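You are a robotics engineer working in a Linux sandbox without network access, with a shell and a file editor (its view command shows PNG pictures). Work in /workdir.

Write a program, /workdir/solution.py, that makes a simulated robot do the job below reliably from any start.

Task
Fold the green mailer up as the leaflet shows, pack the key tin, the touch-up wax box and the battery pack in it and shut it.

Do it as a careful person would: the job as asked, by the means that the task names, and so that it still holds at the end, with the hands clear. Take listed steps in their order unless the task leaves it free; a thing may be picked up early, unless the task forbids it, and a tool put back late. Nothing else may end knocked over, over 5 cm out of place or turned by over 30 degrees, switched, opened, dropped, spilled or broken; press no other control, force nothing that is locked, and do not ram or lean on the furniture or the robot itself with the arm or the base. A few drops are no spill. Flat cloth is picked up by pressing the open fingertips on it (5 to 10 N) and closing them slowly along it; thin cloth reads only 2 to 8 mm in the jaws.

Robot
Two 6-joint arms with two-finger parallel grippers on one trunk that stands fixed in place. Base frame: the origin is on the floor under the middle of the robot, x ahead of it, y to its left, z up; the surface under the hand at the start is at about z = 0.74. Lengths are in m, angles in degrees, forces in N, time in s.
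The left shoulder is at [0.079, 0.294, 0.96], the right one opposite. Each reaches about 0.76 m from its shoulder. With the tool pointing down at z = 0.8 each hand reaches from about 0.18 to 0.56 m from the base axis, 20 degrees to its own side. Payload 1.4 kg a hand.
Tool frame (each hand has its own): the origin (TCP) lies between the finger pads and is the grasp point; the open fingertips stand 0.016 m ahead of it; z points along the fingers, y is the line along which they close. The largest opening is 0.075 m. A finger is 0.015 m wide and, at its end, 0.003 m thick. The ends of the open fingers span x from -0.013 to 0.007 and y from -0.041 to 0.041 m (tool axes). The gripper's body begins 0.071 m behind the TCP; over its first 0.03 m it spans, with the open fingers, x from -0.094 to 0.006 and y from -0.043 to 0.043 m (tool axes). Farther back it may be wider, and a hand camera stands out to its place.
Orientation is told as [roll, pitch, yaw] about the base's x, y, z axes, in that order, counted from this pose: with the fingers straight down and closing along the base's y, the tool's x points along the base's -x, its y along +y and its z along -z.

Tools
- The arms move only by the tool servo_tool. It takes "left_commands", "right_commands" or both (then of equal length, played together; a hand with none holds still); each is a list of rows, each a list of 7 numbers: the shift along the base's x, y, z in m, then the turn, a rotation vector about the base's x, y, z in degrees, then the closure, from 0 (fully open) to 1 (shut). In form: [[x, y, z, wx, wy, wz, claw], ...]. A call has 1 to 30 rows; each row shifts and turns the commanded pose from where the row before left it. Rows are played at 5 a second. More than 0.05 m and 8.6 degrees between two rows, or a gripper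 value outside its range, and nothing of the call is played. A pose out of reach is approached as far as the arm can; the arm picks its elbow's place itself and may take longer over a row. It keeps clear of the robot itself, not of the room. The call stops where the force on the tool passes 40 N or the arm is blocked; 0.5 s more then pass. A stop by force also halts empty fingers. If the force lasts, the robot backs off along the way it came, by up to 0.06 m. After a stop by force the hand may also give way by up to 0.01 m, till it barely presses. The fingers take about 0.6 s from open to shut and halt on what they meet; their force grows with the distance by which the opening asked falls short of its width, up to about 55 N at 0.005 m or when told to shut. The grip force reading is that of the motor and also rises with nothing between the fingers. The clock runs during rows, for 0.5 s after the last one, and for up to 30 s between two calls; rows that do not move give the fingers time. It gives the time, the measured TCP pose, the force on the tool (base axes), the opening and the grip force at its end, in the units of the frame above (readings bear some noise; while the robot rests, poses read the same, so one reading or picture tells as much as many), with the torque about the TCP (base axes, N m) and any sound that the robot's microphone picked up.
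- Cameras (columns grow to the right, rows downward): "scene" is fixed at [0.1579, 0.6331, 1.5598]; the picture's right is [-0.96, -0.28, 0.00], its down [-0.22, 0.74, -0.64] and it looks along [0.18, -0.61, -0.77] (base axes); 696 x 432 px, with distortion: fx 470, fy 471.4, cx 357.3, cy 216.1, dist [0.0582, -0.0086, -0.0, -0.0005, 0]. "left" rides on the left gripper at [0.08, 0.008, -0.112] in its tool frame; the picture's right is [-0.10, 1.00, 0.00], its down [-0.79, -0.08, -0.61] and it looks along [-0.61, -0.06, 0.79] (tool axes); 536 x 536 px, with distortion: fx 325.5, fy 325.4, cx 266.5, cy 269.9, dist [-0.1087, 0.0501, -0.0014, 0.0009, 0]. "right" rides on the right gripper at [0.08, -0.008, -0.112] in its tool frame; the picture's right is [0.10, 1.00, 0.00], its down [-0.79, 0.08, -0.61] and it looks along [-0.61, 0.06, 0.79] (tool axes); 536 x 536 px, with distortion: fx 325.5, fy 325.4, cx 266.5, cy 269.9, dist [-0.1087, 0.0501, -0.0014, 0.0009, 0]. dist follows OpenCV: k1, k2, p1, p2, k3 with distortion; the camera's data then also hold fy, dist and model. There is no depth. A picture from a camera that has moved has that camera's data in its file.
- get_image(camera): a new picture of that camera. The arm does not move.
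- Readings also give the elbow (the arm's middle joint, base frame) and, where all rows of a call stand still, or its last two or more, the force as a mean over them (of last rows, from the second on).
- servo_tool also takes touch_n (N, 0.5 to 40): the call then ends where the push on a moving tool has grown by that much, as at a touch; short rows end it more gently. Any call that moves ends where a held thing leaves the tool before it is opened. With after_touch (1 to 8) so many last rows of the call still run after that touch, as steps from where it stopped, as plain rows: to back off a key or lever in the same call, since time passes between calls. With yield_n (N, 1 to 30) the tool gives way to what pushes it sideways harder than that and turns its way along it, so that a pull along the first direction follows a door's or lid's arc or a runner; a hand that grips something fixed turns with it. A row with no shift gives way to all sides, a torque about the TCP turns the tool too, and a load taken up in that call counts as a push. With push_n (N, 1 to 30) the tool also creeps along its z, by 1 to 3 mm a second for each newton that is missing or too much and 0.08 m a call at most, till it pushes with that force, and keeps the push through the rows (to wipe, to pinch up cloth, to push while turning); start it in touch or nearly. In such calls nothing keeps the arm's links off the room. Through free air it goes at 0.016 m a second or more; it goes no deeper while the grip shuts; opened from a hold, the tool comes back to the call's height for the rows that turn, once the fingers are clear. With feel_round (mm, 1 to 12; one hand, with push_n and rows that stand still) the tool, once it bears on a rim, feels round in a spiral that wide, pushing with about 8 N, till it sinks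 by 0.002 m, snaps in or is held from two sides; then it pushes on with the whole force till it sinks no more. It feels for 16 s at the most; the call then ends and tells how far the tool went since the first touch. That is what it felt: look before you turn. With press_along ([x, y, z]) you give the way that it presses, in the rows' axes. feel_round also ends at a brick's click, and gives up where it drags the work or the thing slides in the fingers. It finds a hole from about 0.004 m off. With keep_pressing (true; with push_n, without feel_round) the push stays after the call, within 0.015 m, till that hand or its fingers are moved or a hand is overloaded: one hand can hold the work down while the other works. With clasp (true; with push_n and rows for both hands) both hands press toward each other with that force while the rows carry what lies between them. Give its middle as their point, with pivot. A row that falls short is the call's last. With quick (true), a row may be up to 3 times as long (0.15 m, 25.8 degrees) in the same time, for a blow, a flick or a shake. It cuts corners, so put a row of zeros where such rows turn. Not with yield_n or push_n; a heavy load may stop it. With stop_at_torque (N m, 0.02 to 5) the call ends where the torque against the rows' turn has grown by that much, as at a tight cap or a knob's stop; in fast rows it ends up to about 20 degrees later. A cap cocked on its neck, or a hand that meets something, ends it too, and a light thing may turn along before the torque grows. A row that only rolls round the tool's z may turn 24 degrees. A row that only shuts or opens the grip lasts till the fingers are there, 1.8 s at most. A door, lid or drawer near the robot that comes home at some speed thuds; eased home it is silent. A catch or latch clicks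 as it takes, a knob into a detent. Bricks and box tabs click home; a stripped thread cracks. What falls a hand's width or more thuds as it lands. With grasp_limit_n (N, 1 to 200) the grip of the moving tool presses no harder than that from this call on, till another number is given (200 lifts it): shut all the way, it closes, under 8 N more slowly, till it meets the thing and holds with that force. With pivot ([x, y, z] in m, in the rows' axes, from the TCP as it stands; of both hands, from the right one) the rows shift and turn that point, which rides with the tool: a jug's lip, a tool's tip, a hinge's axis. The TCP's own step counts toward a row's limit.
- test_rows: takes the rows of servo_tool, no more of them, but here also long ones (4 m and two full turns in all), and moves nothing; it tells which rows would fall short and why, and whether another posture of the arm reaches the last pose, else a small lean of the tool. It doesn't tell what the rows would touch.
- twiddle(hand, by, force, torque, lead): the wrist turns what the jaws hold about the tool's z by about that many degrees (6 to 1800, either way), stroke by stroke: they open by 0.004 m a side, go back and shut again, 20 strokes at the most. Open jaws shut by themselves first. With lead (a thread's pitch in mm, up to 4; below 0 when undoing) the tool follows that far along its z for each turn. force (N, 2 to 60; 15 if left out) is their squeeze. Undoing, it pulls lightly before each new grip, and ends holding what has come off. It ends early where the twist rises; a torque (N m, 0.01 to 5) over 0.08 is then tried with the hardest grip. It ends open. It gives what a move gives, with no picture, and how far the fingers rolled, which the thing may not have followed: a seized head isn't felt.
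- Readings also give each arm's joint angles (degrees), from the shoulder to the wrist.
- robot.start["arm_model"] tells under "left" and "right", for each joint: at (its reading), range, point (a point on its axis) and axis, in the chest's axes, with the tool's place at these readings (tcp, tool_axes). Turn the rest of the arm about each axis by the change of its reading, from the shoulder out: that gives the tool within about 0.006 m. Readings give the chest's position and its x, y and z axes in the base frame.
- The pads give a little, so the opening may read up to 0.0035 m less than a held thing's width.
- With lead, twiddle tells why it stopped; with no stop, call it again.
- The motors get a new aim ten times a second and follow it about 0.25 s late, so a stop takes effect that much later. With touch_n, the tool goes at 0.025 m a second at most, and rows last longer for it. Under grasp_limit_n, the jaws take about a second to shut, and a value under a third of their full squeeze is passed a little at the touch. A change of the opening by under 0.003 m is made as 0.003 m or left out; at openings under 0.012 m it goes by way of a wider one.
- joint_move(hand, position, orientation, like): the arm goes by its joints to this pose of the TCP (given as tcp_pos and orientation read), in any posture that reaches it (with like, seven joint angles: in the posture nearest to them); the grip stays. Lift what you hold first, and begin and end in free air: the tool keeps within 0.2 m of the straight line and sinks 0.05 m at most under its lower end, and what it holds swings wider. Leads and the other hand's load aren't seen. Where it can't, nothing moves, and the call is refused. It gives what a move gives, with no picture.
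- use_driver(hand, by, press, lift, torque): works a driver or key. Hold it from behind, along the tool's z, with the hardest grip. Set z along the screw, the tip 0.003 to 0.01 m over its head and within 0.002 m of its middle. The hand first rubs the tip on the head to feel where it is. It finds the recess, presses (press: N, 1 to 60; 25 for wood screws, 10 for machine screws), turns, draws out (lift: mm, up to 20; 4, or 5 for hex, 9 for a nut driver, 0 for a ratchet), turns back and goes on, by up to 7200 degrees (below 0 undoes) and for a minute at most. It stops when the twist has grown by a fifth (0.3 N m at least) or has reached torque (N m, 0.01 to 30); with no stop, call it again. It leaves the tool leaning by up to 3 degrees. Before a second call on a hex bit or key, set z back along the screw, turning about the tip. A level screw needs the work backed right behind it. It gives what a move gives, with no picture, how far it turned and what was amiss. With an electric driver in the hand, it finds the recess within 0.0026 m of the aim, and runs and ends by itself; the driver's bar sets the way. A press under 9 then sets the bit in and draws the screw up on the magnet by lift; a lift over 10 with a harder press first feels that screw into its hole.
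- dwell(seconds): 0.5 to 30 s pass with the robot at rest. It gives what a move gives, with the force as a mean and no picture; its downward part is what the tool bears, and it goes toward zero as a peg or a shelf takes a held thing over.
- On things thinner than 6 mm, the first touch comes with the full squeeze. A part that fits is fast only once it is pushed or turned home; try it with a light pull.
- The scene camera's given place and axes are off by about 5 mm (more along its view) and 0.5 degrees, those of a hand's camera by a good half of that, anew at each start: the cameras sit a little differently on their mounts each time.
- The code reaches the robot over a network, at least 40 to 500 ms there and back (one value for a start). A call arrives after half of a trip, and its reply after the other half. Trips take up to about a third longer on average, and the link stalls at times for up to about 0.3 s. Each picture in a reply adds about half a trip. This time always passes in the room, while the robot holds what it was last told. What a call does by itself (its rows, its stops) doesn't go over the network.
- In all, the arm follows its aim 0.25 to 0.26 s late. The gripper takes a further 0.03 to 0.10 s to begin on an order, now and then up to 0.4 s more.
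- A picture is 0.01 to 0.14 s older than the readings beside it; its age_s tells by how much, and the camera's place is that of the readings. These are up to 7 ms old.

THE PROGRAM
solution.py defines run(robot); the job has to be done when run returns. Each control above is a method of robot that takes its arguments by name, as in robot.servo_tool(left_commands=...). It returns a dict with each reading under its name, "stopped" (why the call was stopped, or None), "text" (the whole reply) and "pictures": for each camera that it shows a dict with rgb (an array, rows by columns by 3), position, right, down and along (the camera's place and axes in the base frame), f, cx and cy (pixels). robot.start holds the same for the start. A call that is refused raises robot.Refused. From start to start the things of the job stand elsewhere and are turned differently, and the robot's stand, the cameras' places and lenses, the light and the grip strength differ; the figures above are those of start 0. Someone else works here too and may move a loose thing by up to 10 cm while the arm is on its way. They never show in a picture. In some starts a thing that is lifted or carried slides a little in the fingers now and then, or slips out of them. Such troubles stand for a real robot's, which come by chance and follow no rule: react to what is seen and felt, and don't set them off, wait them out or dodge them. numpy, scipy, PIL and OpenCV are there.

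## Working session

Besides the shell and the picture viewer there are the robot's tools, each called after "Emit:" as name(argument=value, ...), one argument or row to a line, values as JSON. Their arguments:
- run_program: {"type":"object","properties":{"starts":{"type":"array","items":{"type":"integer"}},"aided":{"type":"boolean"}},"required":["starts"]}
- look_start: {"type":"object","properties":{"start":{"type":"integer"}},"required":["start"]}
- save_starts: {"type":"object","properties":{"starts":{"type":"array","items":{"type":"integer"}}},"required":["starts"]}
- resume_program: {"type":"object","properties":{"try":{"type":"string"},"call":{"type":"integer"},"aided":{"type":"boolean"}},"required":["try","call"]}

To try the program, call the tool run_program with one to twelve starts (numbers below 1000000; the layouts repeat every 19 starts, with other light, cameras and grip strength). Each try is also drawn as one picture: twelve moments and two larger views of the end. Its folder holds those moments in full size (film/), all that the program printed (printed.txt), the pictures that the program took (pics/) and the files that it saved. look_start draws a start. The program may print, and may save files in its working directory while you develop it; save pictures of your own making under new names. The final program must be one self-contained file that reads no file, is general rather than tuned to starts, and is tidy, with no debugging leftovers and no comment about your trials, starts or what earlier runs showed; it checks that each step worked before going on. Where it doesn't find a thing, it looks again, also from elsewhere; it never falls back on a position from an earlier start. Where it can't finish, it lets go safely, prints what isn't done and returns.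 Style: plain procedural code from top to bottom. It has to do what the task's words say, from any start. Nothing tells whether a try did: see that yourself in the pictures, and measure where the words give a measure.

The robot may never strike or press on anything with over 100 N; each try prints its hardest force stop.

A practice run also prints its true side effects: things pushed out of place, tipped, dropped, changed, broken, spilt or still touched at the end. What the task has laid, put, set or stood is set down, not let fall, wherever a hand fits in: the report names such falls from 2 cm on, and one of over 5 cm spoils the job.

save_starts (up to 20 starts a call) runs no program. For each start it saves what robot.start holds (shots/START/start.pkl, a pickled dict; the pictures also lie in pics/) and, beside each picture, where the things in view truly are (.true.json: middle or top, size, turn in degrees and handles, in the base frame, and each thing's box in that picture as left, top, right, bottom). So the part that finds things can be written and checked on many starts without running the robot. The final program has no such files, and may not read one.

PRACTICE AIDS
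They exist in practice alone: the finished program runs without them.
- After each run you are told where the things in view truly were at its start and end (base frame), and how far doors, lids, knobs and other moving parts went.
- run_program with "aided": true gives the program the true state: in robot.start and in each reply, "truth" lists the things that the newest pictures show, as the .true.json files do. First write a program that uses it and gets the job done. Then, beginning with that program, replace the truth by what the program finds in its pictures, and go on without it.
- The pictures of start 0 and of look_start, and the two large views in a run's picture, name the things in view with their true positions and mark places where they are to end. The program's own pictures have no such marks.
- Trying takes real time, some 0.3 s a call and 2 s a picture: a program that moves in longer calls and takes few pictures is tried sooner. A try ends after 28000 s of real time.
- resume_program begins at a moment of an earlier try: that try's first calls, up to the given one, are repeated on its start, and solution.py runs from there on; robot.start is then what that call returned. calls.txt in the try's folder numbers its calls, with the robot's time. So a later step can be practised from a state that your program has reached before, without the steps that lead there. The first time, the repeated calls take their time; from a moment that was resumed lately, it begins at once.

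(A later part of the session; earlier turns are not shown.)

Emit:
run_program(
  starts=[210,211,203,153,156,163],
  aided=true,
)

```text
start 210: the program ran to its end; ended at 1021 s after 533 calls; force stops 0; side effects: none; picture: runs/076_start210/film.png
truly, at the start (base frame, m): green mailer middle [0.419, -0.079, 0.741], turned -77.0 degrees; key tin middle [0.563, 0.252, 0.748], turned -163.0 degrees; green mailer inside top [0.423, -0.078, 0.743], turned -77.0 degrees; touch-up wax box middle [0.633, -0.272, 0.748], turned -86.0 degrees; battery pack middle [0.559, -0.3, 0.749], turned 115.0 degrees; green mailer left inner wall middle [0.374, 0.115, 0.741], turned to 0.0 degrees (shut 90.0, open 0.0); green mailer left wall top middle [0.382, 0.082, 0.741], turned to 0.0 degrees (shut 90.0, open 0.0); green mailer left outer wall middle [0.39, 0.048, 0.741], turned to -0.0 degrees (shut 90.0, open 0.0); green mailer left front ear middle [0.305, 0.019, 0.741], turned to -0.0 degrees (shut 90.0, open 0.0); green mailer right front ear middle [0.36, -0.217, 0.741], turned to -0.0 degrees (shut 90.0, open 0.0); green mailer left back ear middle [0.479, 0.06, 0.741], turned to 0.0 degrees (shut 90.0, open 0.0); green mailer right outer wall middle [0.449, -0.205, 0.741], turned to -0.0 degrees (shut 90.0, open 0.0); green mailer front wall middle [0.331, -0.099, 0.741], turned to 0.0 degrees (shut 90.0, open 0.0); green mailer right wall top middle [0.457, -0.239, 0.741], turned to 0.0 degrees (shut 90.0, open 0.0); green mailer right inner wall middle [0.464, -0.273, 0.741], turned to 0.0 degrees (shut 90.0, open 0.0); green mailer back wall middle [0.508, -0.058, 0.741], turned to -0.0 degrees (shut 90.0, open 0.0)
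truly, at the end (base frame, m): green mailer left wall top middle [0.387, 0.086, 0.805], turned to 80.0 degrees (shut 90.0, open 0.0); green mailer right wall top middle [0.389, -0.104, 0.805], turned to 77.4 degrees (shut 90.0, open 0.0); green mailer left lid wing middle [0.388, 0.073, 0.779], turned to 103.1 degrees (shut 90.0, open 0.0); green mailer left front ear middle [0.354, 0.086, 0.772], turned to 89.5 degrees (shut 90.0, open 0.0); green mailer right front ear middle [0.356, -0.105, 0.772], turned to 89.5 degrees (shut 90.0, open 0.0); green mailer right lid wing middle [0.39, -0.092, 0.779], turned to 101.1 degrees (shut 90.0, open 0.0); green mailer left inner wall middle [0.387, 0.082, 0.775], turned to 99.2 degrees (shut 90.0, open 0.0); green mailer left outer wall middle [0.387, 0.089, 0.773], turned to 89.6 degrees (shut 90.0, open 0.0); green mailer right inner wall middle [0.389, -0.1, 0.775], turned to 101.8 degrees (shut 90.0, open 0.0); green mailer right outer wall middle [0.389, -0.107, 0.773], turned to 89.7 degrees (shut 90.0, open 0.0); green mailer lid middle [0.389, -0.009, 0.802], turned to 91.5 degrees (shut 90.0, open 0.0); green mailer front wall middle [0.329, -0.01, 0.773], turned to 89.3 degrees (shut 90.0, open 0.0); green mailer tuck flap middle [0.332, -0.01, 0.772], turned to 88.1 degrees (shut 90.0, open 0.0); green mailer back wall middle [0.447, -0.008, 0.773], turned to 90.8 degrees (shut 90.0, open 0.0); pressure gauge middle [0.353, 0.445, 0.762], turned -90.0 degrees; hammer arrester middle [0.42, 0.464, 0.779], turned -90.0 degrees
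truly, parts that move: green mailer left inner wall turns from 90 (shut) to 0 (open) degrees: 0 at the start, -0.1 to 136.3 on the way, 99.2 at the end; green mailer left wall top turns from 90 (shut) to 0 (open) degrees: 0 at the start, -1.4 to 82.3 on the way, 80 at the end; green mailer left outer wall turns from 90 (shut) to 0 (open) degrees: -0 at the start, -1.6 to 90.5 on the way, 89.6 at the end; green mailer left front ear turns from 90 (shut) to 0 (open) degrees: -0 at the start, -59.7 to 151.7 on the way, 89.5 at the end; green mailer right front ear turns from 90 (shut) to 0 (open) degrees: -0 at the start, -59.7 to 148.6 on the way, 89.5 at the end; green mailer left back ear turns from 90 (shut) to 0 (open) degrees: 0 at the start, -21.5 to 166.8 on the way, 89.5 at the end; green mailer right outer wall turns from 90 (shut) to 0 (open) degrees: -0 at the start, -0.3 to 91.2 on the way, 89.7 at the end; green mailer front wall turns from 90 (shut) to 0 (open) degrees: 0 at the start, 0 to 155.6 on the way, 89.3 at the end

start 211: the program ran to its end; ended at 936 s after 542 calls; force stops 1, the hardest at 40 N; side effects: none; picture: runs/076_start211/film.png
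truly, at the start (base frame, m): green mailer middle [0.29, 0.026, 0.741], turned -88.0 degrees; key tin middle [0.283, 0.321, 0.748], turned 159.0 degrees; green mailer inside top [0.294, 0.026, 0.743], turned -88.0 degrees; touch-up wax box middle [0.518, -0.183, 0.748], turned 160.0 degrees; battery pack middle [0.311, -0.276, 0.749], turned 158.0 degrees; green mailer front wall middle [0.2, 0.023, 0.741], turned to 0.0 degrees (shut 90.0, open 0.0); green mailer right outer wall middle [0.294, -0.104, 0.741], turned to -0.0 degrees (shut 90.0, open 0.0); green mailer left outer wall middle [0.286, 0.156, 0.741], turned to -0.0 degrees (shut 90.0, open 0.0); green mailer right wall top middle [0.295, -0.139, 0.741], turned to 0.0 degrees (shut 90.0, open 0.0); green mailer left front ear middle [0.197, 0.144, 0.741], turned to -0.0 degrees (shut 90.0, open 0.0); green mailer right front ear middle [0.205, -0.098, 0.741], turned to -0.0 degrees (shut 90.0, open 0.0); green mailer right inner wall middle [0.297, -0.173, 0.741], turned to 0.0 degrees (shut 90.0, open 0.0); green mailer left wall top middle [0.285, 0.19, 0.741], turned to 0.0 degrees (shut 90.0, open 0.0); green mailer back wall middle [0.381, 0.029, 0.741], turned to -0.0 degrees (shut 90.0, open 0.0); green mailer left back ear middle [0.375, 0.15, 0.741], turned to 0.0 degrees (shut 90.0, open 0.0); green mailer right back ear middle [0.383, -0.093, 0.741], turned to 0.0 degrees (shut 90.0, open 0.0)
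truly, at the end (base frame, m): green mailer right wall top middle [0.385, -0.045, 0.805], turned to 78.1 degrees (shut 90.0, open 0.0); green mailer left wall top middle [0.383, 0.145, 0.805], turned to 78.4 degrees (shut 90.0, open 0.0); green mailer right lid wing middle [0.386, -0.033, 0.779], turned to 99.8 degrees (shut 90.0, open 0.0); green mailer left front ear middle [0.35, 0.145, 0.772], turned to 89.5 degrees (shut 90.0, open 0.0); green mailer right inner wall middle [0.385, -0.042, 0.775], turned to 101.1 degrees (shut 90.0, open 0.0); green mailer left lid wing middle [0.384, 0.132, 0.779], turned to 103.0 degrees (shut 90.0, open 0.0); green mailer right outer wall middle [0.385, -0.049, 0.773], turned to 89.7 degrees (shut 90.0, open 0.0); green mailer left inner wall middle [0.383, 0.141, 0.775], turned to 100.8 degrees (shut 90.0, open 0.0); green mailer left outer wall middle [0.383, 0.148, 0.773], turned to 89.7 degrees (shut 90.0, open 0.0); green mailer lid middle [0.385, 0.05, 0.802], turned to 91.5 degrees (shut 90.0, open 0.0); green mailer front wall middle [0.324, 0.049, 0.773], turned to 89.3 degrees (shut 90.0, open 0.0); green mailer tuck flap middle [0.328, 0.049, 0.772], turned to 88.1 degrees (shut 90.0, open 0.0); green mailer back wall middle [0.442, 0.05, 0.773], turned to 90.8 degrees (shut 90.0, open 0.0); hammer arrester middle [0.27, 0.514, 0.779], turned -90.0 degrees; pressure gauge middle [0.203, 0.495, 0.762], turned -90.0 degrees; leaflet middle [0.715, 0.03, 0.873], turned -89.0 degrees
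truly, parts that move: green mailer front wall turns from 90 (shut) to 0 (open) degrees: 0 at the start, 0 to 158.9 on the way, 89.3 at the end; green mailer right outer wall turns from 90 (shut) to 0 (open) degrees: -0 at the start, -0.1 to 90.5 on the way, 89.7 at the end; green mailer left outer wall turns from 90 (shut) to 0 (open) degrees: -0 at the start, -0.2 to 90.6 on the way, 89.7 at the end; green mailer right wall top turns from 90 (shut) to 0 (open) degrees: 0 at the start, 0 to 81.2 on the way, 78.1 at the end; green mailer left front ear turns from 90 (shut) to 0 (open) degrees: -0 at the start, -70.4 to 153.3 on the way, 89.5 at the end; green mailer right front ear turns from 90 (shut) to 0 (open) degrees: -0 at the start, -70.4 to 151.3 on the way, 89.5 at the end; green mailer right inner wall turns from 90 (shut) to 0 (open) degrees: 0 at the start, 0 to 128 on the way, 101.1 at the end; green mailer left wall top turns from 90 (shut) to 0 (open) degrees: 0 at the start, -0.8 to 80.5 on the way, 78.4 at the end

start 203: the program ran to its end; ended at 867 s after 548 calls; force stops 5, the hardest at 46 N; side effects: none; picture: runs/076_start203/film.png
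truly, at the start (base frame, m): green mailer middle [0.474, 0.061, 0.741], turned -125.0 degrees; key tin middle [0.701, 0.202, 0.748], turned -72.0 degrees; green mailer inside top [0.477, 0.058, 0.743], turned -125.0 degrees; touch-up wax box middle [0.633, -0.235, 0.748], turned 163.0 degrees; battery pack middle [0.516, -0.231, 0.749], turned 73.0 degrees; green mailer front wall middle [0.4, 0.113, 0.741], turned to 0.0 degrees (shut 90.0, open 0.0); green mailer right front ear middle [0.331, 0.013, 0.741], turned to -0.0 degrees (shut 90.0, open 0.0); green mailer left front ear middle [0.471, 0.211, 0.741], turned to -0.0 degrees (shut 90.0, open 0.0); green mailer right outer wall middle [0.399, -0.046, 0.741], turned to -0.0 degrees (shut 90.0, open 0.0); green mailer right wall top middle [0.379, -0.074, 0.741], turned to 0.0 degrees (shut 90.0, open 0.0); green mailer left outer wall middle [0.549, 0.167, 0.741], turned to -0.0 degrees (shut 90.0, open 0.0); green mailer right inner wall middle [0.359, -0.102, 0.741], turned to 0.0 degrees (shut 90.0, open 0.0); green mailer left wall top middle [0.569, 0.195, 0.741], turned to 0.0 degrees (shut 90.0, open 0.0); green mailer back wall middle [0.548, 0.008, 0.741], turned to -0.0 degrees (shut 90.0, open 0.0); green mailer right back ear middle [0.477, -0.09, 0.741], turned to 0.0 degrees (shut 90.0, open 0.0); green mailer left inner wall middle [0.589, 0.223, 0.741], turned to 0.0 degrees (shut 90.0, open 0.0)
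truly, at the end (base frame, m): green mailer middle [0.402, -0.016, 0.741], turned -91.0 degrees; green mailer right wall top middle [0.4, -0.111, 0.805], turned to 82.3 degrees (shut 90.0, open 0.0); green mailer left wall top middle [0.403, 0.079, 0.805], turned to 78.5 degrees (shut 90.0, open 0.0); green mailer right front ear middle [0.367, -0.11, 0.772], turned to 89.5 degrees (shut 90.0, open 0.0); green mailer right lid wing middle [0.401, -0.099, 0.779], turned to 99.8 degrees (shut 90.0, open 0.0); green mailer left lid wing middle [0.404, 0.066, 0.779], turned to 103.0 degrees (shut 90.0, open 0.0); green mailer right inner wall middle [0.4, -0.107, 0.774], turned to 96.9 degrees (shut 90.0, open 0.0); green mailer right outer wall middle [0.4, -0.114, 0.773], turned to 89.6 degrees (shut 90.0, open 0.0); green mailer left inner wall middle [0.403, 0.076, 0.775], turned to 100.7 degrees (shut 90.0, open 0.0); green mailer left outer wall middle [0.403, 0.083, 0.773], turned to 89.7 degrees (shut 90.0, open 0.0); green mailer lid middle [0.402, -0.016, 0.802], turned to 91.5 degrees (shut 90.0, open 0.0); green mailer front wall middle [0.342, -0.015, 0.773], turned to 89.3 degrees (shut 90.0, open 0.0); green mailer tuck flap middle [0.345, -0.015, 0.772], turned to 88.1 degrees (shut 90.0, open 0.0); green mailer back wall middle [0.46, -0.017, 0.773], turned to 90.8 degrees (shut 90.0, open 0.0); pressure gauge middle [0.353, 0.495, 0.762], turned -90.0 degrees
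truly, parts that move: green mailer front wall turns from 90 (shut) to 0 (open) degrees: 0 at the start, 0 to 158.9 on the way, 89.3 at the end; green mailer right front ear turns from 90 (shut) to 0 (open) degrees: -0 at the start, -68 to 145.5 on the way, 89.5 at the end; green mailer left front ear turns from 90 (shut) to 0 (open) degrees: -0 at the start, -70.3 to 151.4 on the way, 89.5 at the end; green mailer right outer wall turns from 90 (shut) to 0 (open) degrees: -0 at the start, -0.2 to 90.5 on the way, 89.6 at the end; green mailer right wall top turns from 90 (shut) to 0 (open) degrees: 0 at the start, -0.2 to 84.8 on the way, 82.3 at the end; green mailer left outer wall turns from 90 (shut) to 0 (open) degrees: -0 at the start, -0.2 to 90.5 on the way, 89.7 at the end; green mailer right inner wall turns from 90 (shut) to 0 (open) degrees: 0 at the start, -0.1 to 128 on the way, 96.9 at the end; green mailer left wall top turns from 90 (shut) to 0 (open) degrees: 0 at the start, -0.5 to 80.3 on the way, 78.5 at the end

start 153: the program ran to its end; ended at 884 s after 534 calls; force stops 0; side effects: none; picture: runs/076_start153/film.png
truly, at the start (base frame, m): green mailer middle [0.419, -0.079, 0.741], turned -77.0 degrees; key tin middle [0.563, 0.252, 0.748], turned -163.0 degrees; green mailer inside top [0.423, -0.078, 0.743], turned -77.0 degrees; touch-up wax box middle [0.633, -0.272, 0.748], turned -86.0 degrees; battery pack middle [0.559, -0.3, 0.749], turned 115.0 degrees; green mailer right front ear middle [0.36, -0.217, 0.741], turned to -0.0 degrees (shut 90.0, open 0.0); green mailer left front ear middle [0.305, 0.019, 0.741], turned to -0.0 degrees (shut 90.0, open 0.0); green mailer right outer wall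 middle [0.449, -0.205, 0.741], turned to -0.0 degrees (shut 90.0, open 0.0); green mailer front wall middle [0.331, -0.099, 0.741], turned to 0.0 degrees (shut 90.0, open 0.0); green mailer right wall top middle [0.457, -0.239, 0.741], turned to 0.0 degrees (shut 90.0, open 0.0); green mailer right inner wall middle [0.464, -0.273, 0.741], turned to 0.0 degrees (shut 90.0, open 0.0); green mailer left wall top middle [0.382, 0.082, 0.741], turned to 0.0 degrees (shut 90.0, open 0.0); green mailer left outer wall middle [0.39, 0.048, 0.741], turned to -0.0 degrees (shut 90.0, open 0.0); green mailer left inner wall middle [0.374, 0.115, 0.741], turned to 0.0 degrees (shut 90.0, open 0.0); green mailer right back ear middle [0.534, -0.176, 0.741], turned to 0.0 degrees (shut 90.0, open 0.0); green mailer left back ear middle [0.479, 0.06, 0.741], turned to 0.0 degrees (shut 90.0, open 0.0)
truly, at the end (base frame, m): green mailer middle [0.398, 0.015, 0.741], turned -92.0 degrees; green mailer right wall top middle [0.396, -0.081, 0.805], turned to 87.5 degrees (shut 90.0, open 0.0); green mailer left wall top middle [0.401, 0.11, 0.805], turned to 82.8 degrees (shut 90.0, open 0.0); green mailer left front ear middle [0.368, 0.111, 0.772], turned to 89.5 degrees (shut 90.0, open 0.0); green mailer right lid wing middle [0.397, -0.068, 0.779], turned to 99.7 degrees (shut 90.0, open 0.0); green mailer right front ear middle [0.363, -0.08, 0.772], turned to 89.5 degrees (shut 90.0, open 0.0); green mailer left lid wing middle [0.402, 0.096, 0.779], turned to 103.1 degrees (shut 90.0, open 0.0); green mailer right outer wall middle [0.396, -0.084, 0.773], turned to 89.6 degrees (shut 90.0, open 0.0); green mailer left outer wall middle [0.401, 0.113, 0.773], turned to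 89.6 degrees (shut 90.0, open 0.0); green mailer left inner wall middle [0.401, 0.106, 0.774], turned to 96.5 degrees (shut 90.0, open 0.0); green mailer right inner wall middle [0.396, -0.077, 0.774], turned to 91.8 degrees (shut 90.0, open 0.0); green mailer lid middle [0.399, 0.015, 0.802], turned to 91.5 degrees (shut 90.0, open 0.0); green mailer front wall middle [0.339, 0.016, 0.773], turned to 89.3 degrees (shut 90.0, open 0.0); green mailer tuck flap middle [0.342, 0.016, 0.772], turned to 88.1 degrees (shut 90.0, open 0.0); green mailer back wall middle [0.457, 0.013, 0.773], turned to 90.8 degrees (shut 90.0, open 0.0); pressure gauge middle [0.353, 0.445, 0.762], turned -90.0 degrees
truly, parts that move: green mailer right front ear turns from 90 (shut) to 0 (open) degrees: -0 at the start, -56.6 to 149.5 on the way, 89.5 at the end; green mailer left front ear turns from 90 (shut) to 0 (open) degrees: -0 at the start, -56.6 to 165.2 on the way, 89.5 at the end; green mailer right outer wall turns from 90 (shut) to 0 (open) degrees: -0 at the start, -0.1 to 90.6 on the way, 89.6 at the end; green mailer front wall turns from 90 (shut) to 0 (open) degrees: 0 at the start, 0 to 154.8 on the way, 89.3 at the end; green mailer right wall top turns from 90 (shut) to 0 (open) degrees: 0 at the start, 0 to 90.3 on the way, 87.5 at the end; green mailer right inner wall turns from 90 (shut) to 0 (open) degrees: 0 at the start, 0 to 137.1 on the way, 91.8 at the end; green mailer left wall top turns from 90 (shut) to 0 (open) degrees: 0 at the start, -0.6 to 84.1 on the way, 82.8 at the end; green mailer left outer wall turns from 90 (shut) to 0 (open) degrees: -0 at the start, -0.4 to 90.5 on the way, 89.6 at the end

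start 156: the program ran to its end; ended at 936 s after 590 calls; force stops 4, the hardest at 44 N; side effects: none; picture: runs/076_start156/film.png
truly, at the start (base frame, m): green mailer middle [0.251, -0.054, 0.741], turned -76.0 degrees; key tin middle [0.389, 0.256, 0.748], turned -6.0 degrees; green mailer inside top [0.255, -0.053, 0.743], turned -76.0 degrees; touch-up wax box middle [0.561, -0.239, 0.748], turned -22.0 degrees; battery pack middle [0.558, -0.108, 0.749], turned 126.0 degrees; green mailer left back ear middle [0.308, 0.085, 0.741], turned to 0.0 degrees (shut 90.0, open 0.0); green mailer left lid wing middle [0.399, 0.097, 0.741], turned to 0.0 degrees (shut 90.0, open 0.0); green mailer right inner wall middle [0.3, -0.247, 0.741], turned to 0.0 degrees (shut 90.0, open 0.0); green mailer right wall top middle [0.291, -0.214, 0.741], turned to 0.0 degrees (shut 90.0, open 0.0); green mailer right back ear middle [0.367, -0.15, 0.741], turned to 0.0 degrees (shut 90.0, open 0.0); green mailer left outer wall middle [0.219, 0.072, 0.741], turned to -0.0 degrees (shut 90.0, open 0.0); green mailer left wall top middle [0.211, 0.106, 0.741], turned to 0.0 degrees (shut 90.0, open 0.0); green mailer right outer wall middle [0.283, -0.18, 0.741], turned to -0.0 degrees (shut 90.0, open 0.0); green mailer left inner wall middle [0.202, 0.139, 0.741], turned to 0.0 degrees (shut 90.0, open 0.0); green mailer back wall middle [0.339, -0.032, 0.741], turned to -0.0 degrees (shut 90.0, open 0.0); green mailer right lid wing middle [0.453, -0.117, 0.741], turned to 0.0 degrees (shut 90.0, open 0.0)
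truly, at the end (base frame, m): green mailer middle [0.394, -0.01, 0.741], turned -90.0 degrees; green mailer right wall top middle [0.394, -0.105, 0.805], turned to 77.2 degrees (shut 90.0, open 0.0); green mailer left wall top middle [0.394, 0.085, 0.805], turned to 88.5 degrees (shut 90.0, open 0.0); green mailer right lid wing middle [0.395, -0.093, 0.779], turned to 99.8 degrees (shut 90.0, open 0.0); green mailer right inner wall middle [0.394, -0.101, 0.775], turned to 102.0 degrees (shut 90.0, open 0.0); green mailer left lid wing middle [0.395, 0.072, 0.779], turned to 103.0 degrees (shut 90.0, open 0.0); green mailer left front ear middle [0.36, 0.085, 0.772], turned to 89.5 degrees (shut 90.0, open 0.0); green mailer right outer wall middle [0.394, -0.108, 0.773], turned to 89.7 degrees (shut 90.0, open 0.0); green mailer left outer wall middle [0.394, 0.089, 0.773], turned to 89.6 degrees (shut 90.0, open 0.0); green mailer left inner wall middle [0.394, 0.082, 0.774], turned to 90.8 degrees (shut 90.0, open 0.0); green mailer lid middle [0.394, -0.01, 0.802], turned to 91.5 degrees (shut 90.0, open 0.0); green mailer front wall middle [0.334, -0.01, 0.773], turned to 89.3 degrees (shut 90.0, open 0.0); green mailer tuck flap middle [0.338, -0.01, 0.772], turned to 88.1 degrees (shut 90.0, open 0.0); green mailer back wall middle [0.452, -0.01, 0.773], turned to 90.8 degrees (shut 90.0, open 0.0); leaflet middle [0.724, 0.01, 0.873], turned -90.0 degrees
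truly, parts that move: green mailer left back ear turns from 90 (shut) to 0 (open) degrees: 0 at the start, -18.1 to 165 on the way, 89.5 at the end; green mailer left lid wing turns from 90 (shut) to 0 (open) degrees: 0 at the start, 0 to 172 on the way, 103 at the end; green mailer right inner wall turns from 90 (shut) to 0 (open) degrees: 0 at the start, 0 to 131.8 on the way, 102 at the end; green mailer right wall top turns from 90 (shut) to 0 (open) degrees: 0 at the start, 0 to 80.5 on the way, 77.2 at the end; green mailer right back ear turns from 90 (shut) to 0 (open) degrees: 0 at the start, -18.1 to 129.8 on the way, 89.5 at the end; green mailer left outer wall turns from 90 (shut) to 0 (open) degrees: -0 at the start, -0.6 to 90.5 on the way, 89.6 at the end; green mailer left wall top turns from 90 (shut) to 0 (open) degrees: 0 at the start, 0 to 90.4 on the way, 88.5 at the end; green mailer right outer wall turns from 90 (shut) to 0 (open) degrees: -0 at the start, -0.2 to 90.5 on the way, 89.7 at the end

start 163: the program ran to its end; ended at 815 s after 479 calls; force stops 0; side effects: none; picture: runs/076_start163/film.png
truly, at the start (base frame, m): green mailer middle [0.28, -0.023, 0.741], turned -67.0 degrees; key tin middle [0.53, 0.272, 0.748], turned 130.0 degrees; green mailer inside top [0.284, -0.021, 0.743], turned -67.0 degrees; touch-up wax box middle [0.592, -0.139, 0.748], turned 19.0 degrees; battery pack middle [0.508, -0.135, 0.749], turned 75.0 degrees; green mailer left back ear middle [0.315, 0.124, 0.741], turned to 0.0 degrees (shut 90.0, open 0.0); green mailer right outer wall middle [0.331, -0.142, 0.741], turned to -0.0 degrees (shut 90.0, open 0.0); green mailer right wall top middle [0.345, -0.174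, 0.741], turned to 0.0 degrees (shut 90.0, open 0.0); green mailer right front ear middle [0.246, -0.169, 0.741], turned to -0.0 degrees (shut 90.0, open 0.0); green mailer left outer wall middle [0.229, 0.097, 0.741], turned to -0.0 degrees (shut 90.0, open 0.0); green mailer left wall top middle [0.215, 0.129, 0.741], turned to 0.0 degrees (shut 90.0, open 0.0); green mailer right inner wall middle [0.358, -0.206, 0.741], turned to 0.0 degrees (shut 90.0, open 0.0); green mailer left lid wing middle [0.403, 0.149, 0.741], turned to 0.0 degrees (shut 90.0, open 0.0); green mailer right back ear middle [0.41, -0.099, 0.741], turned to 0.0 degrees (shut 90.0, open 0.0); green mailer left inner wall middle [0.202, 0.16, 0.741], turned to 0.0 degrees (shut 90.0, open 0.0); green mailer back wall middle [0.364, 0.013, 0.741], turned to -0.0 degrees (shut 90.0, open 0.0)
truly, at the end (base frame, m): green mailer middle [0.376, 0.084, 0.741], turned -70.0 degrees; key tin middle [0.381, 0.133, 0.751], turned -160.0 degrees; green mailer inside top [0.379, 0.085, 0.743], turned -70.0 degrees; touch-up wax box middle [0.407, 0.04, 0.751], turned 20.0 degrees; battery pack middle [0.381, -0.147, 0.749], turned 0.0 degrees; hammer arrester middle [0.27, 0.564, 0.779], turned -90.0 degrees; pressure gauge middle [0.203, 0.545, 0.762], turned -90.0 degrees; hammer arrester middle [0.27, 0.622, 0.779], turned -90.0 degrees; sealing ring middle [0.203, 0.622, 0.744], turned 90.0 degrees; valve block middle [0.233, 0.785, 0.75], turned -90.0 degrees; green mailer left lid wing middle [0.392, 0.207, 0.863], turned to 0.1 degrees (shut 90.0, open 0.0); green mailer left wall top middle [0.342, 0.173, 0.805], turned to 88.7 degrees (shut 90.0, open 0.0); green mailer left outer wall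 middle [0.341, 0.176, 0.773], turned to 89.6 degrees (shut 90.0, open 0.0); green mailer left inner wall middle [0.344, 0.169, 0.774], turned to 90.6 degrees (shut 90.0, open 0.0)
truly, parts that move: green mailer left back ear turns from 90 (shut) to 0 (open) degrees: 0 at the start, -27.2 to 165.3 on the way, 89.5 at the end; green mailer right outer wall turns from 90 (shut) to 0 (open) degrees: -0 at the start, -0.1 to 90.6 on the way, 89.7 at the end; green mailer right wall top turns from 90 (shut) to 0 (open) degrees: 0 at the start, 0 to 81 on the way, 76.5 at the end; green mailer right front ear turns from 90 (shut) to 0 (open) degrees: -0 at the start, -64.5 to 150 on the way, 89.5 at the end; green mailer left outer wall turns from 90 (shut) to 0 (open) degrees: -0 at the start, -0.3 to 90.6 on the way, 89.6 at the end; green mailer left wall top turns from 90 (shut) to 0 (open) degrees: 0 at the start, -1 to 90 on the way, 88.7 at the end; green mailer right inner wall turns from 90 (shut) to 0 (open) degrees: 0 at the start, 0 to 131.6 on the way, 102.7 at the end; green mailer left lid wing turns from 90 (shut) to 0 (open) degrees: 0 at the start, 0 to 0.2 on the way, 0.1 at the end
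```

```bash
cd /workdir; for s in 210 211 203 153 156 163; do echo "=== $s"; cat runs/076_start$s/printed.txt | tail -3; grep -E '^[a-zA-Z]|^ !!' runs/076_start$s/log.txt | grep -v SAVED | cut -c1-170; done
```

```text
=== 210
 !! 230.7 None {'the left forearm leant on something, up to 4 N': ''}
 !! 519.7 None {'heard': 'click, click'}
 !! 611.8 None {'heard': 'click, click'}
packing the key tin: the key tin is not held
The mailer is folded, packed and shut.
=== 211
making room for the blank: the touch-up wax box is not held
 !! 144.2 stopped in row 5 (right hand): the held thing left the tool; the comma {}
making room for the blank: the battery pack is not held
 !! 311.7 stopped in row 30 (right hand): the force on the tool passed its limit {}
 !! 551.2 None {'heard': 'click, click'}
 !! 629.5 None {'heard': 'click, click'}
The mailer is folded, packed and shut.
=== 203
 !! 224.3 stopped in row 30 (right hand): the force on the tool passed its limit {}
 !! 424.6 None {'heard': 'click, click'}
 !! 516.1 stopped in row 3 (left hand): the force on the tool passed its limit a {}
 !! 519.1 stopped in row 12 (left hand): the force on the tool passed its limit  {}
 !! 528.2 stopped in row 2 (left hand): the force on the tool passed its limit a {}
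 !! 539.6 stopped in row 2 (left hand): the force on the tool passed its limit a {}
 !! 545.0 None {'heard': 'click, click'}
The mailer is folded, packed and shut.
=== 153
 !! 195.4 None {'the left forearm leant on something, up to 4 N': ''}
 !! 447.4 None {'heard': 'click, click'}
 !! 536.6 None {'heard': 'click, click'}
The mailer is folded, packed and shut.
=== 156
 !! 247.7 stopped in row 29 (right hand): the force on the tool passed its limit {}
 !! 466.2 stopped in row 2 (right hand): the force on the tool passed its limit  {'heard': 'click, click'}
 !! 599.2 stopped in row 2 (left hand): the force on the tool passed its limit a {}
 !! 601.7 stopped in row 9 (left hand): the force on the tool passed its limit a {}
The mailer is folded, packed and shut.
=== 163
 !! 453.2 None {'heard': 'click, click'}
 !! 541.1 None {'heard': 'click, click'}
packing the battery pack: the battery pack is not held
packing the battery pack: the mailer is not where it was
packing the battery pack: the mailer is not where it was
packing the battery pack: the mailer is not where it was
Not done: packing the battery pack, and what comes after it.
```

```bash
cd /workdir; python3 dev/lk.py 076; sed -n '/DONE locking the left/,$p' runs/076_start163/log.txt | cut -c1-200
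```

```text
076_153 r dx  0 dy  2 dyaw  0 |56 12N:60 27N:69 27N:73(-43,96,65) 28N:78 CLICK 33N:84
076_153 l dx  0 dy  0 dyaw  0 |56 14N:59 24N:64 26N:73(-43,98,66) 28N:73 CLICK 31N:81
076_156 r dx  4 dy  2 dyaw  0 |56 13N:60 23N:64 25N:68(-40,95,65) 32N:71 36N:73 |75 26N:77 33N:79 CLICK X
076_156 l dx  0 dy  0 dyaw  0 |54 18N:60 26N:70 27N:76(-45,99,65) 25N:76 31N:80 |80 30N:82 32N:82 33N:87 |89 24N:89 27N:89 32N:89 |89 24N:89 30N:89 X X
076_163 r dx  0 dy  0 dyaw  0 |54 11N:59 26N:72 CLICK 26N:80
076_163 l dx  0 dy  0 dyaw  0 |52 17N:59 27N:70 27N:74(-43,95,66) 31N:80 CLICK 36N:83
076_203 r dx  4 dy  2 dyaw  0 |56 13N:60 26N:72 CLICK 26N:80
076_203 l dx  0 dy  0 dyaw  0 |55 26N:59 30N:59 34N:59(-38,94,72) X X |59 35N:65 X |65 27N:70 33N:70 X |75 CLICK
076_210 r dx  1 dy  0 dyaw  0 |55 13N:60 19N:62 26N:67(-40,95,69) 25N:75 27N:79 CLICK |81
076_210 l dx  1 dy  0 dyaw  0 |56 19N:60 26N:74 CLICK 27N:81
076_211 r dx  3 dy  2 dyaw  0 |56 13N:60 26N:62 29N:66(-42,95,66) 30N:68 34N:69 |73 27N:73 34N:77 35N:79 CLICK |80
076_211 l dx  0 dy  0 dyaw  0 |51 12N:59 26N:72 CLICK 24N:80
== DONE locking the left side t 550.8 call 325
    key [534 276 -52] 0.98 0.78 [530 272 130]
   l t564 aim[134.5 252.7   6.5] at[134.1 253.6   9.2] F[1. 1. 0.] gap41.2
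 #53 l t570 24/43 d[ 1 -1  1] box[404  20   1] T[398 22 1] Rtop=93/78
 #54 l t572 123/155 d[ 0  0 -2] box[405  20   1] T[398 22 1] Rtop=94/78
   l t576 aim[ 4.  45.  10.2] at[ 2.9 46.8 15.2] F[-3.  1.  9.] gap41.2
== DONE packing the key tin t 582.2 call 344
    tou [ 602 -141   19] 0.57 0.97 [ 592 -139   19]
    tou [ 602 -141   19] 0.56 0.97 [ 592 -139   19]
   r t594 aim[ 194.4 -164.9    6.5] at[ 191.5 -162.7    6.9] F[-7. -2.  1.] gap31.3
 #55 r t600 49/80 d[0 0 0] box[405  20   1] T[398 22 1] Rfe=84/90 Rtop=94/78 Rinn=93/101
 #56 r t602 118/167 d[ 0  1 -1] box[405  20   1] T[398 22 1] Rfe=84/90 Rtop=94/78 Rinn=93/101
   r t606 aim[  4.  -44.    9.5] at[  2.2 -43.2  11. ] F[0. 0. 2.] gap31.3
== DONE packing the touch-up wax box t 612.6 call 363
    bat [ 515 -169    0] 0.99 [ 509 -167    0]
   r t625 aim[ 106.9 -191.9    6.5] at[ 105.5 -191.4    6.4] F[-3. -1. -0.] gap0.0
packing the battery pack: the battery pack is not held
    bat [513 -83  77] 0.47 0.47 0.55 [501 -78  -1]
    bat [348 -63  66] 0.22 0.32 0.47 [501 -78  -1]
    bat [507 -83   1] 0.90 0.84 0.88 [501 -78  -1]
    bat [491 -87  20] 0.76 0.88 0.95 [501 -78  -1]
   r t646 aim[  88.6 -169.7   21.5] at[  87.  -169.4   19.4] F[ 6.  2. -1.] gap0.0
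    bat [515 -77  -7] 1.00 0.90 0.85 [509 -77  -5]
    bat [503 -83  -1] 1.00 0.81 1.00 [509 -77  -5]
   r t661 aim[ 101.5 -160.5    8.8] at[ 108.5 -141.5   17.6] F[ 4.  7. 12.] gap0.0
    bat [ 507 -136   -7] 1.00 0.78 1.00 [ 512 -128   -5]
    bat [ 507 -133   -9] 1.00 0.84 1.00 [ 512 -128   -5]
   r t671 aim[ 104.8 -213.5    9.4] at[ 111.1 -197.    17.4] F[ 5.  6. 11.] gap0.0
    bat [ 508 -191   -9] 0.99 0.84 1.00 [ 513 -183   -6]
    bat [ 519 -184   -5] 0.80 0.66 0.68 [ 513 -183   -6]
   r t682 aim[ 110.5 -206.1    6.5] at[ 110.1 -206.7    6.9] F[-4. -1.  2.] gap29.6
    bat [ 525 -181    0] 0.87 0.72 0.71 [ 518 -179   -1]
    bat [ 524 -180    1] 0.88 0.71 0.74 [ 518 -179   -1]
   r t695 aim[ 115.5 -202.9    6.5] at[ 116.8 -201.5    5.7] F[ 4.  0. -0.] gap29.6
 #57 r t701 3/67 FAIL d[0 0 0] box[405  20   1] T[376 84 20] Rfe=84/90 Rtop=94/76 Rinn=93/103
packing the battery pack: the mailer is not where it was
    bat [ 388 -150   -1] 0.87 0.61 0.65 [ 381 -148    0]
    bat [ 375 -157    1] 1.00 0.83 1.00 [ 381 -148    0]
   r t722 aim[  25.2 -205.    13.9] at[  13.9 -199.4   16.7] F[-7.  2. 12.] gap0.0
    bat [ 422 -190   -1] 1.00 0.84 1.00 [ 428 -181    0]
    bat [ 431 -182    1] 0.79 0.65 0.64 [ 428 -181    0]
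   r t733 aim[  22.3 -202.4    6.5] at[  22.2 -202.5    7.5] F[ 0. -1.  1.] gap29.6
    bat [ 429 -209   -1] 0.76 0.60 0.63 [ 426 -206   -2]
    bat [ 431 -209    0] 0.91 0.72 0.80 [ 426 -206   -2]
   r t747 aim[  21.5 -229.8    6.5] at[  20.7 -229.6    7.6] F[-1.  1.  0.] gap29.3
 #58 r t752 3/68 FAIL d[0 0 0] box[405  20   1] T[376 84 20] Rfe=84/90 Rtop=94/76 Rinn=93/103
packing the battery pack: the mailer is not where it was
    bat [ 390 -150    0] 0.87 0.61 0.66 [ 383 -147    1]
    bat [ 377 -156   -2] 1.00 0.84 1.00 [ 383 -147    1]
   r t773 aim[  26.7 -206.2   13.8] at[  18.  -202.2   17.1] F[-6.  2.  9.] gap0.0
    bat [ 427 -192    0] 1.00 0.83 1.00 [ 433 -183    1]
    bat [ 437 -184    2] 0.86 0.69 0.53 [ 433 -183    1]
   r t784 aim[  28.3 -205.     6.5] at[  28.3 -206.5    6. ] F[-1.  0. -1.] gap29.6
    bat [ 438 -209   -1] 0.75 0.60 0.43 [ 434 -206   -1]
    bat [ 440 -209    1] 0.90 0.70 0.80 [ 434 -206   -1]
   r t798 aim[  30.5 -229.9    6.5] at[  32.1 -229.4    7. ] F[-1. -0.  1.] gap29.3
 #59 r t803 2/68 FAIL d[0 0 0] box[405  20   1] T[376 84 20] Rfe=84/90 Rtop=94/76 Rinn=93/103
packing the battery pack: the mailer is not where it was
    bat [ 387 -150    0] 0.86 0.61 0.65 [ 381 -147    0]
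Not done: packing the battery pack, and what comes after it.
```

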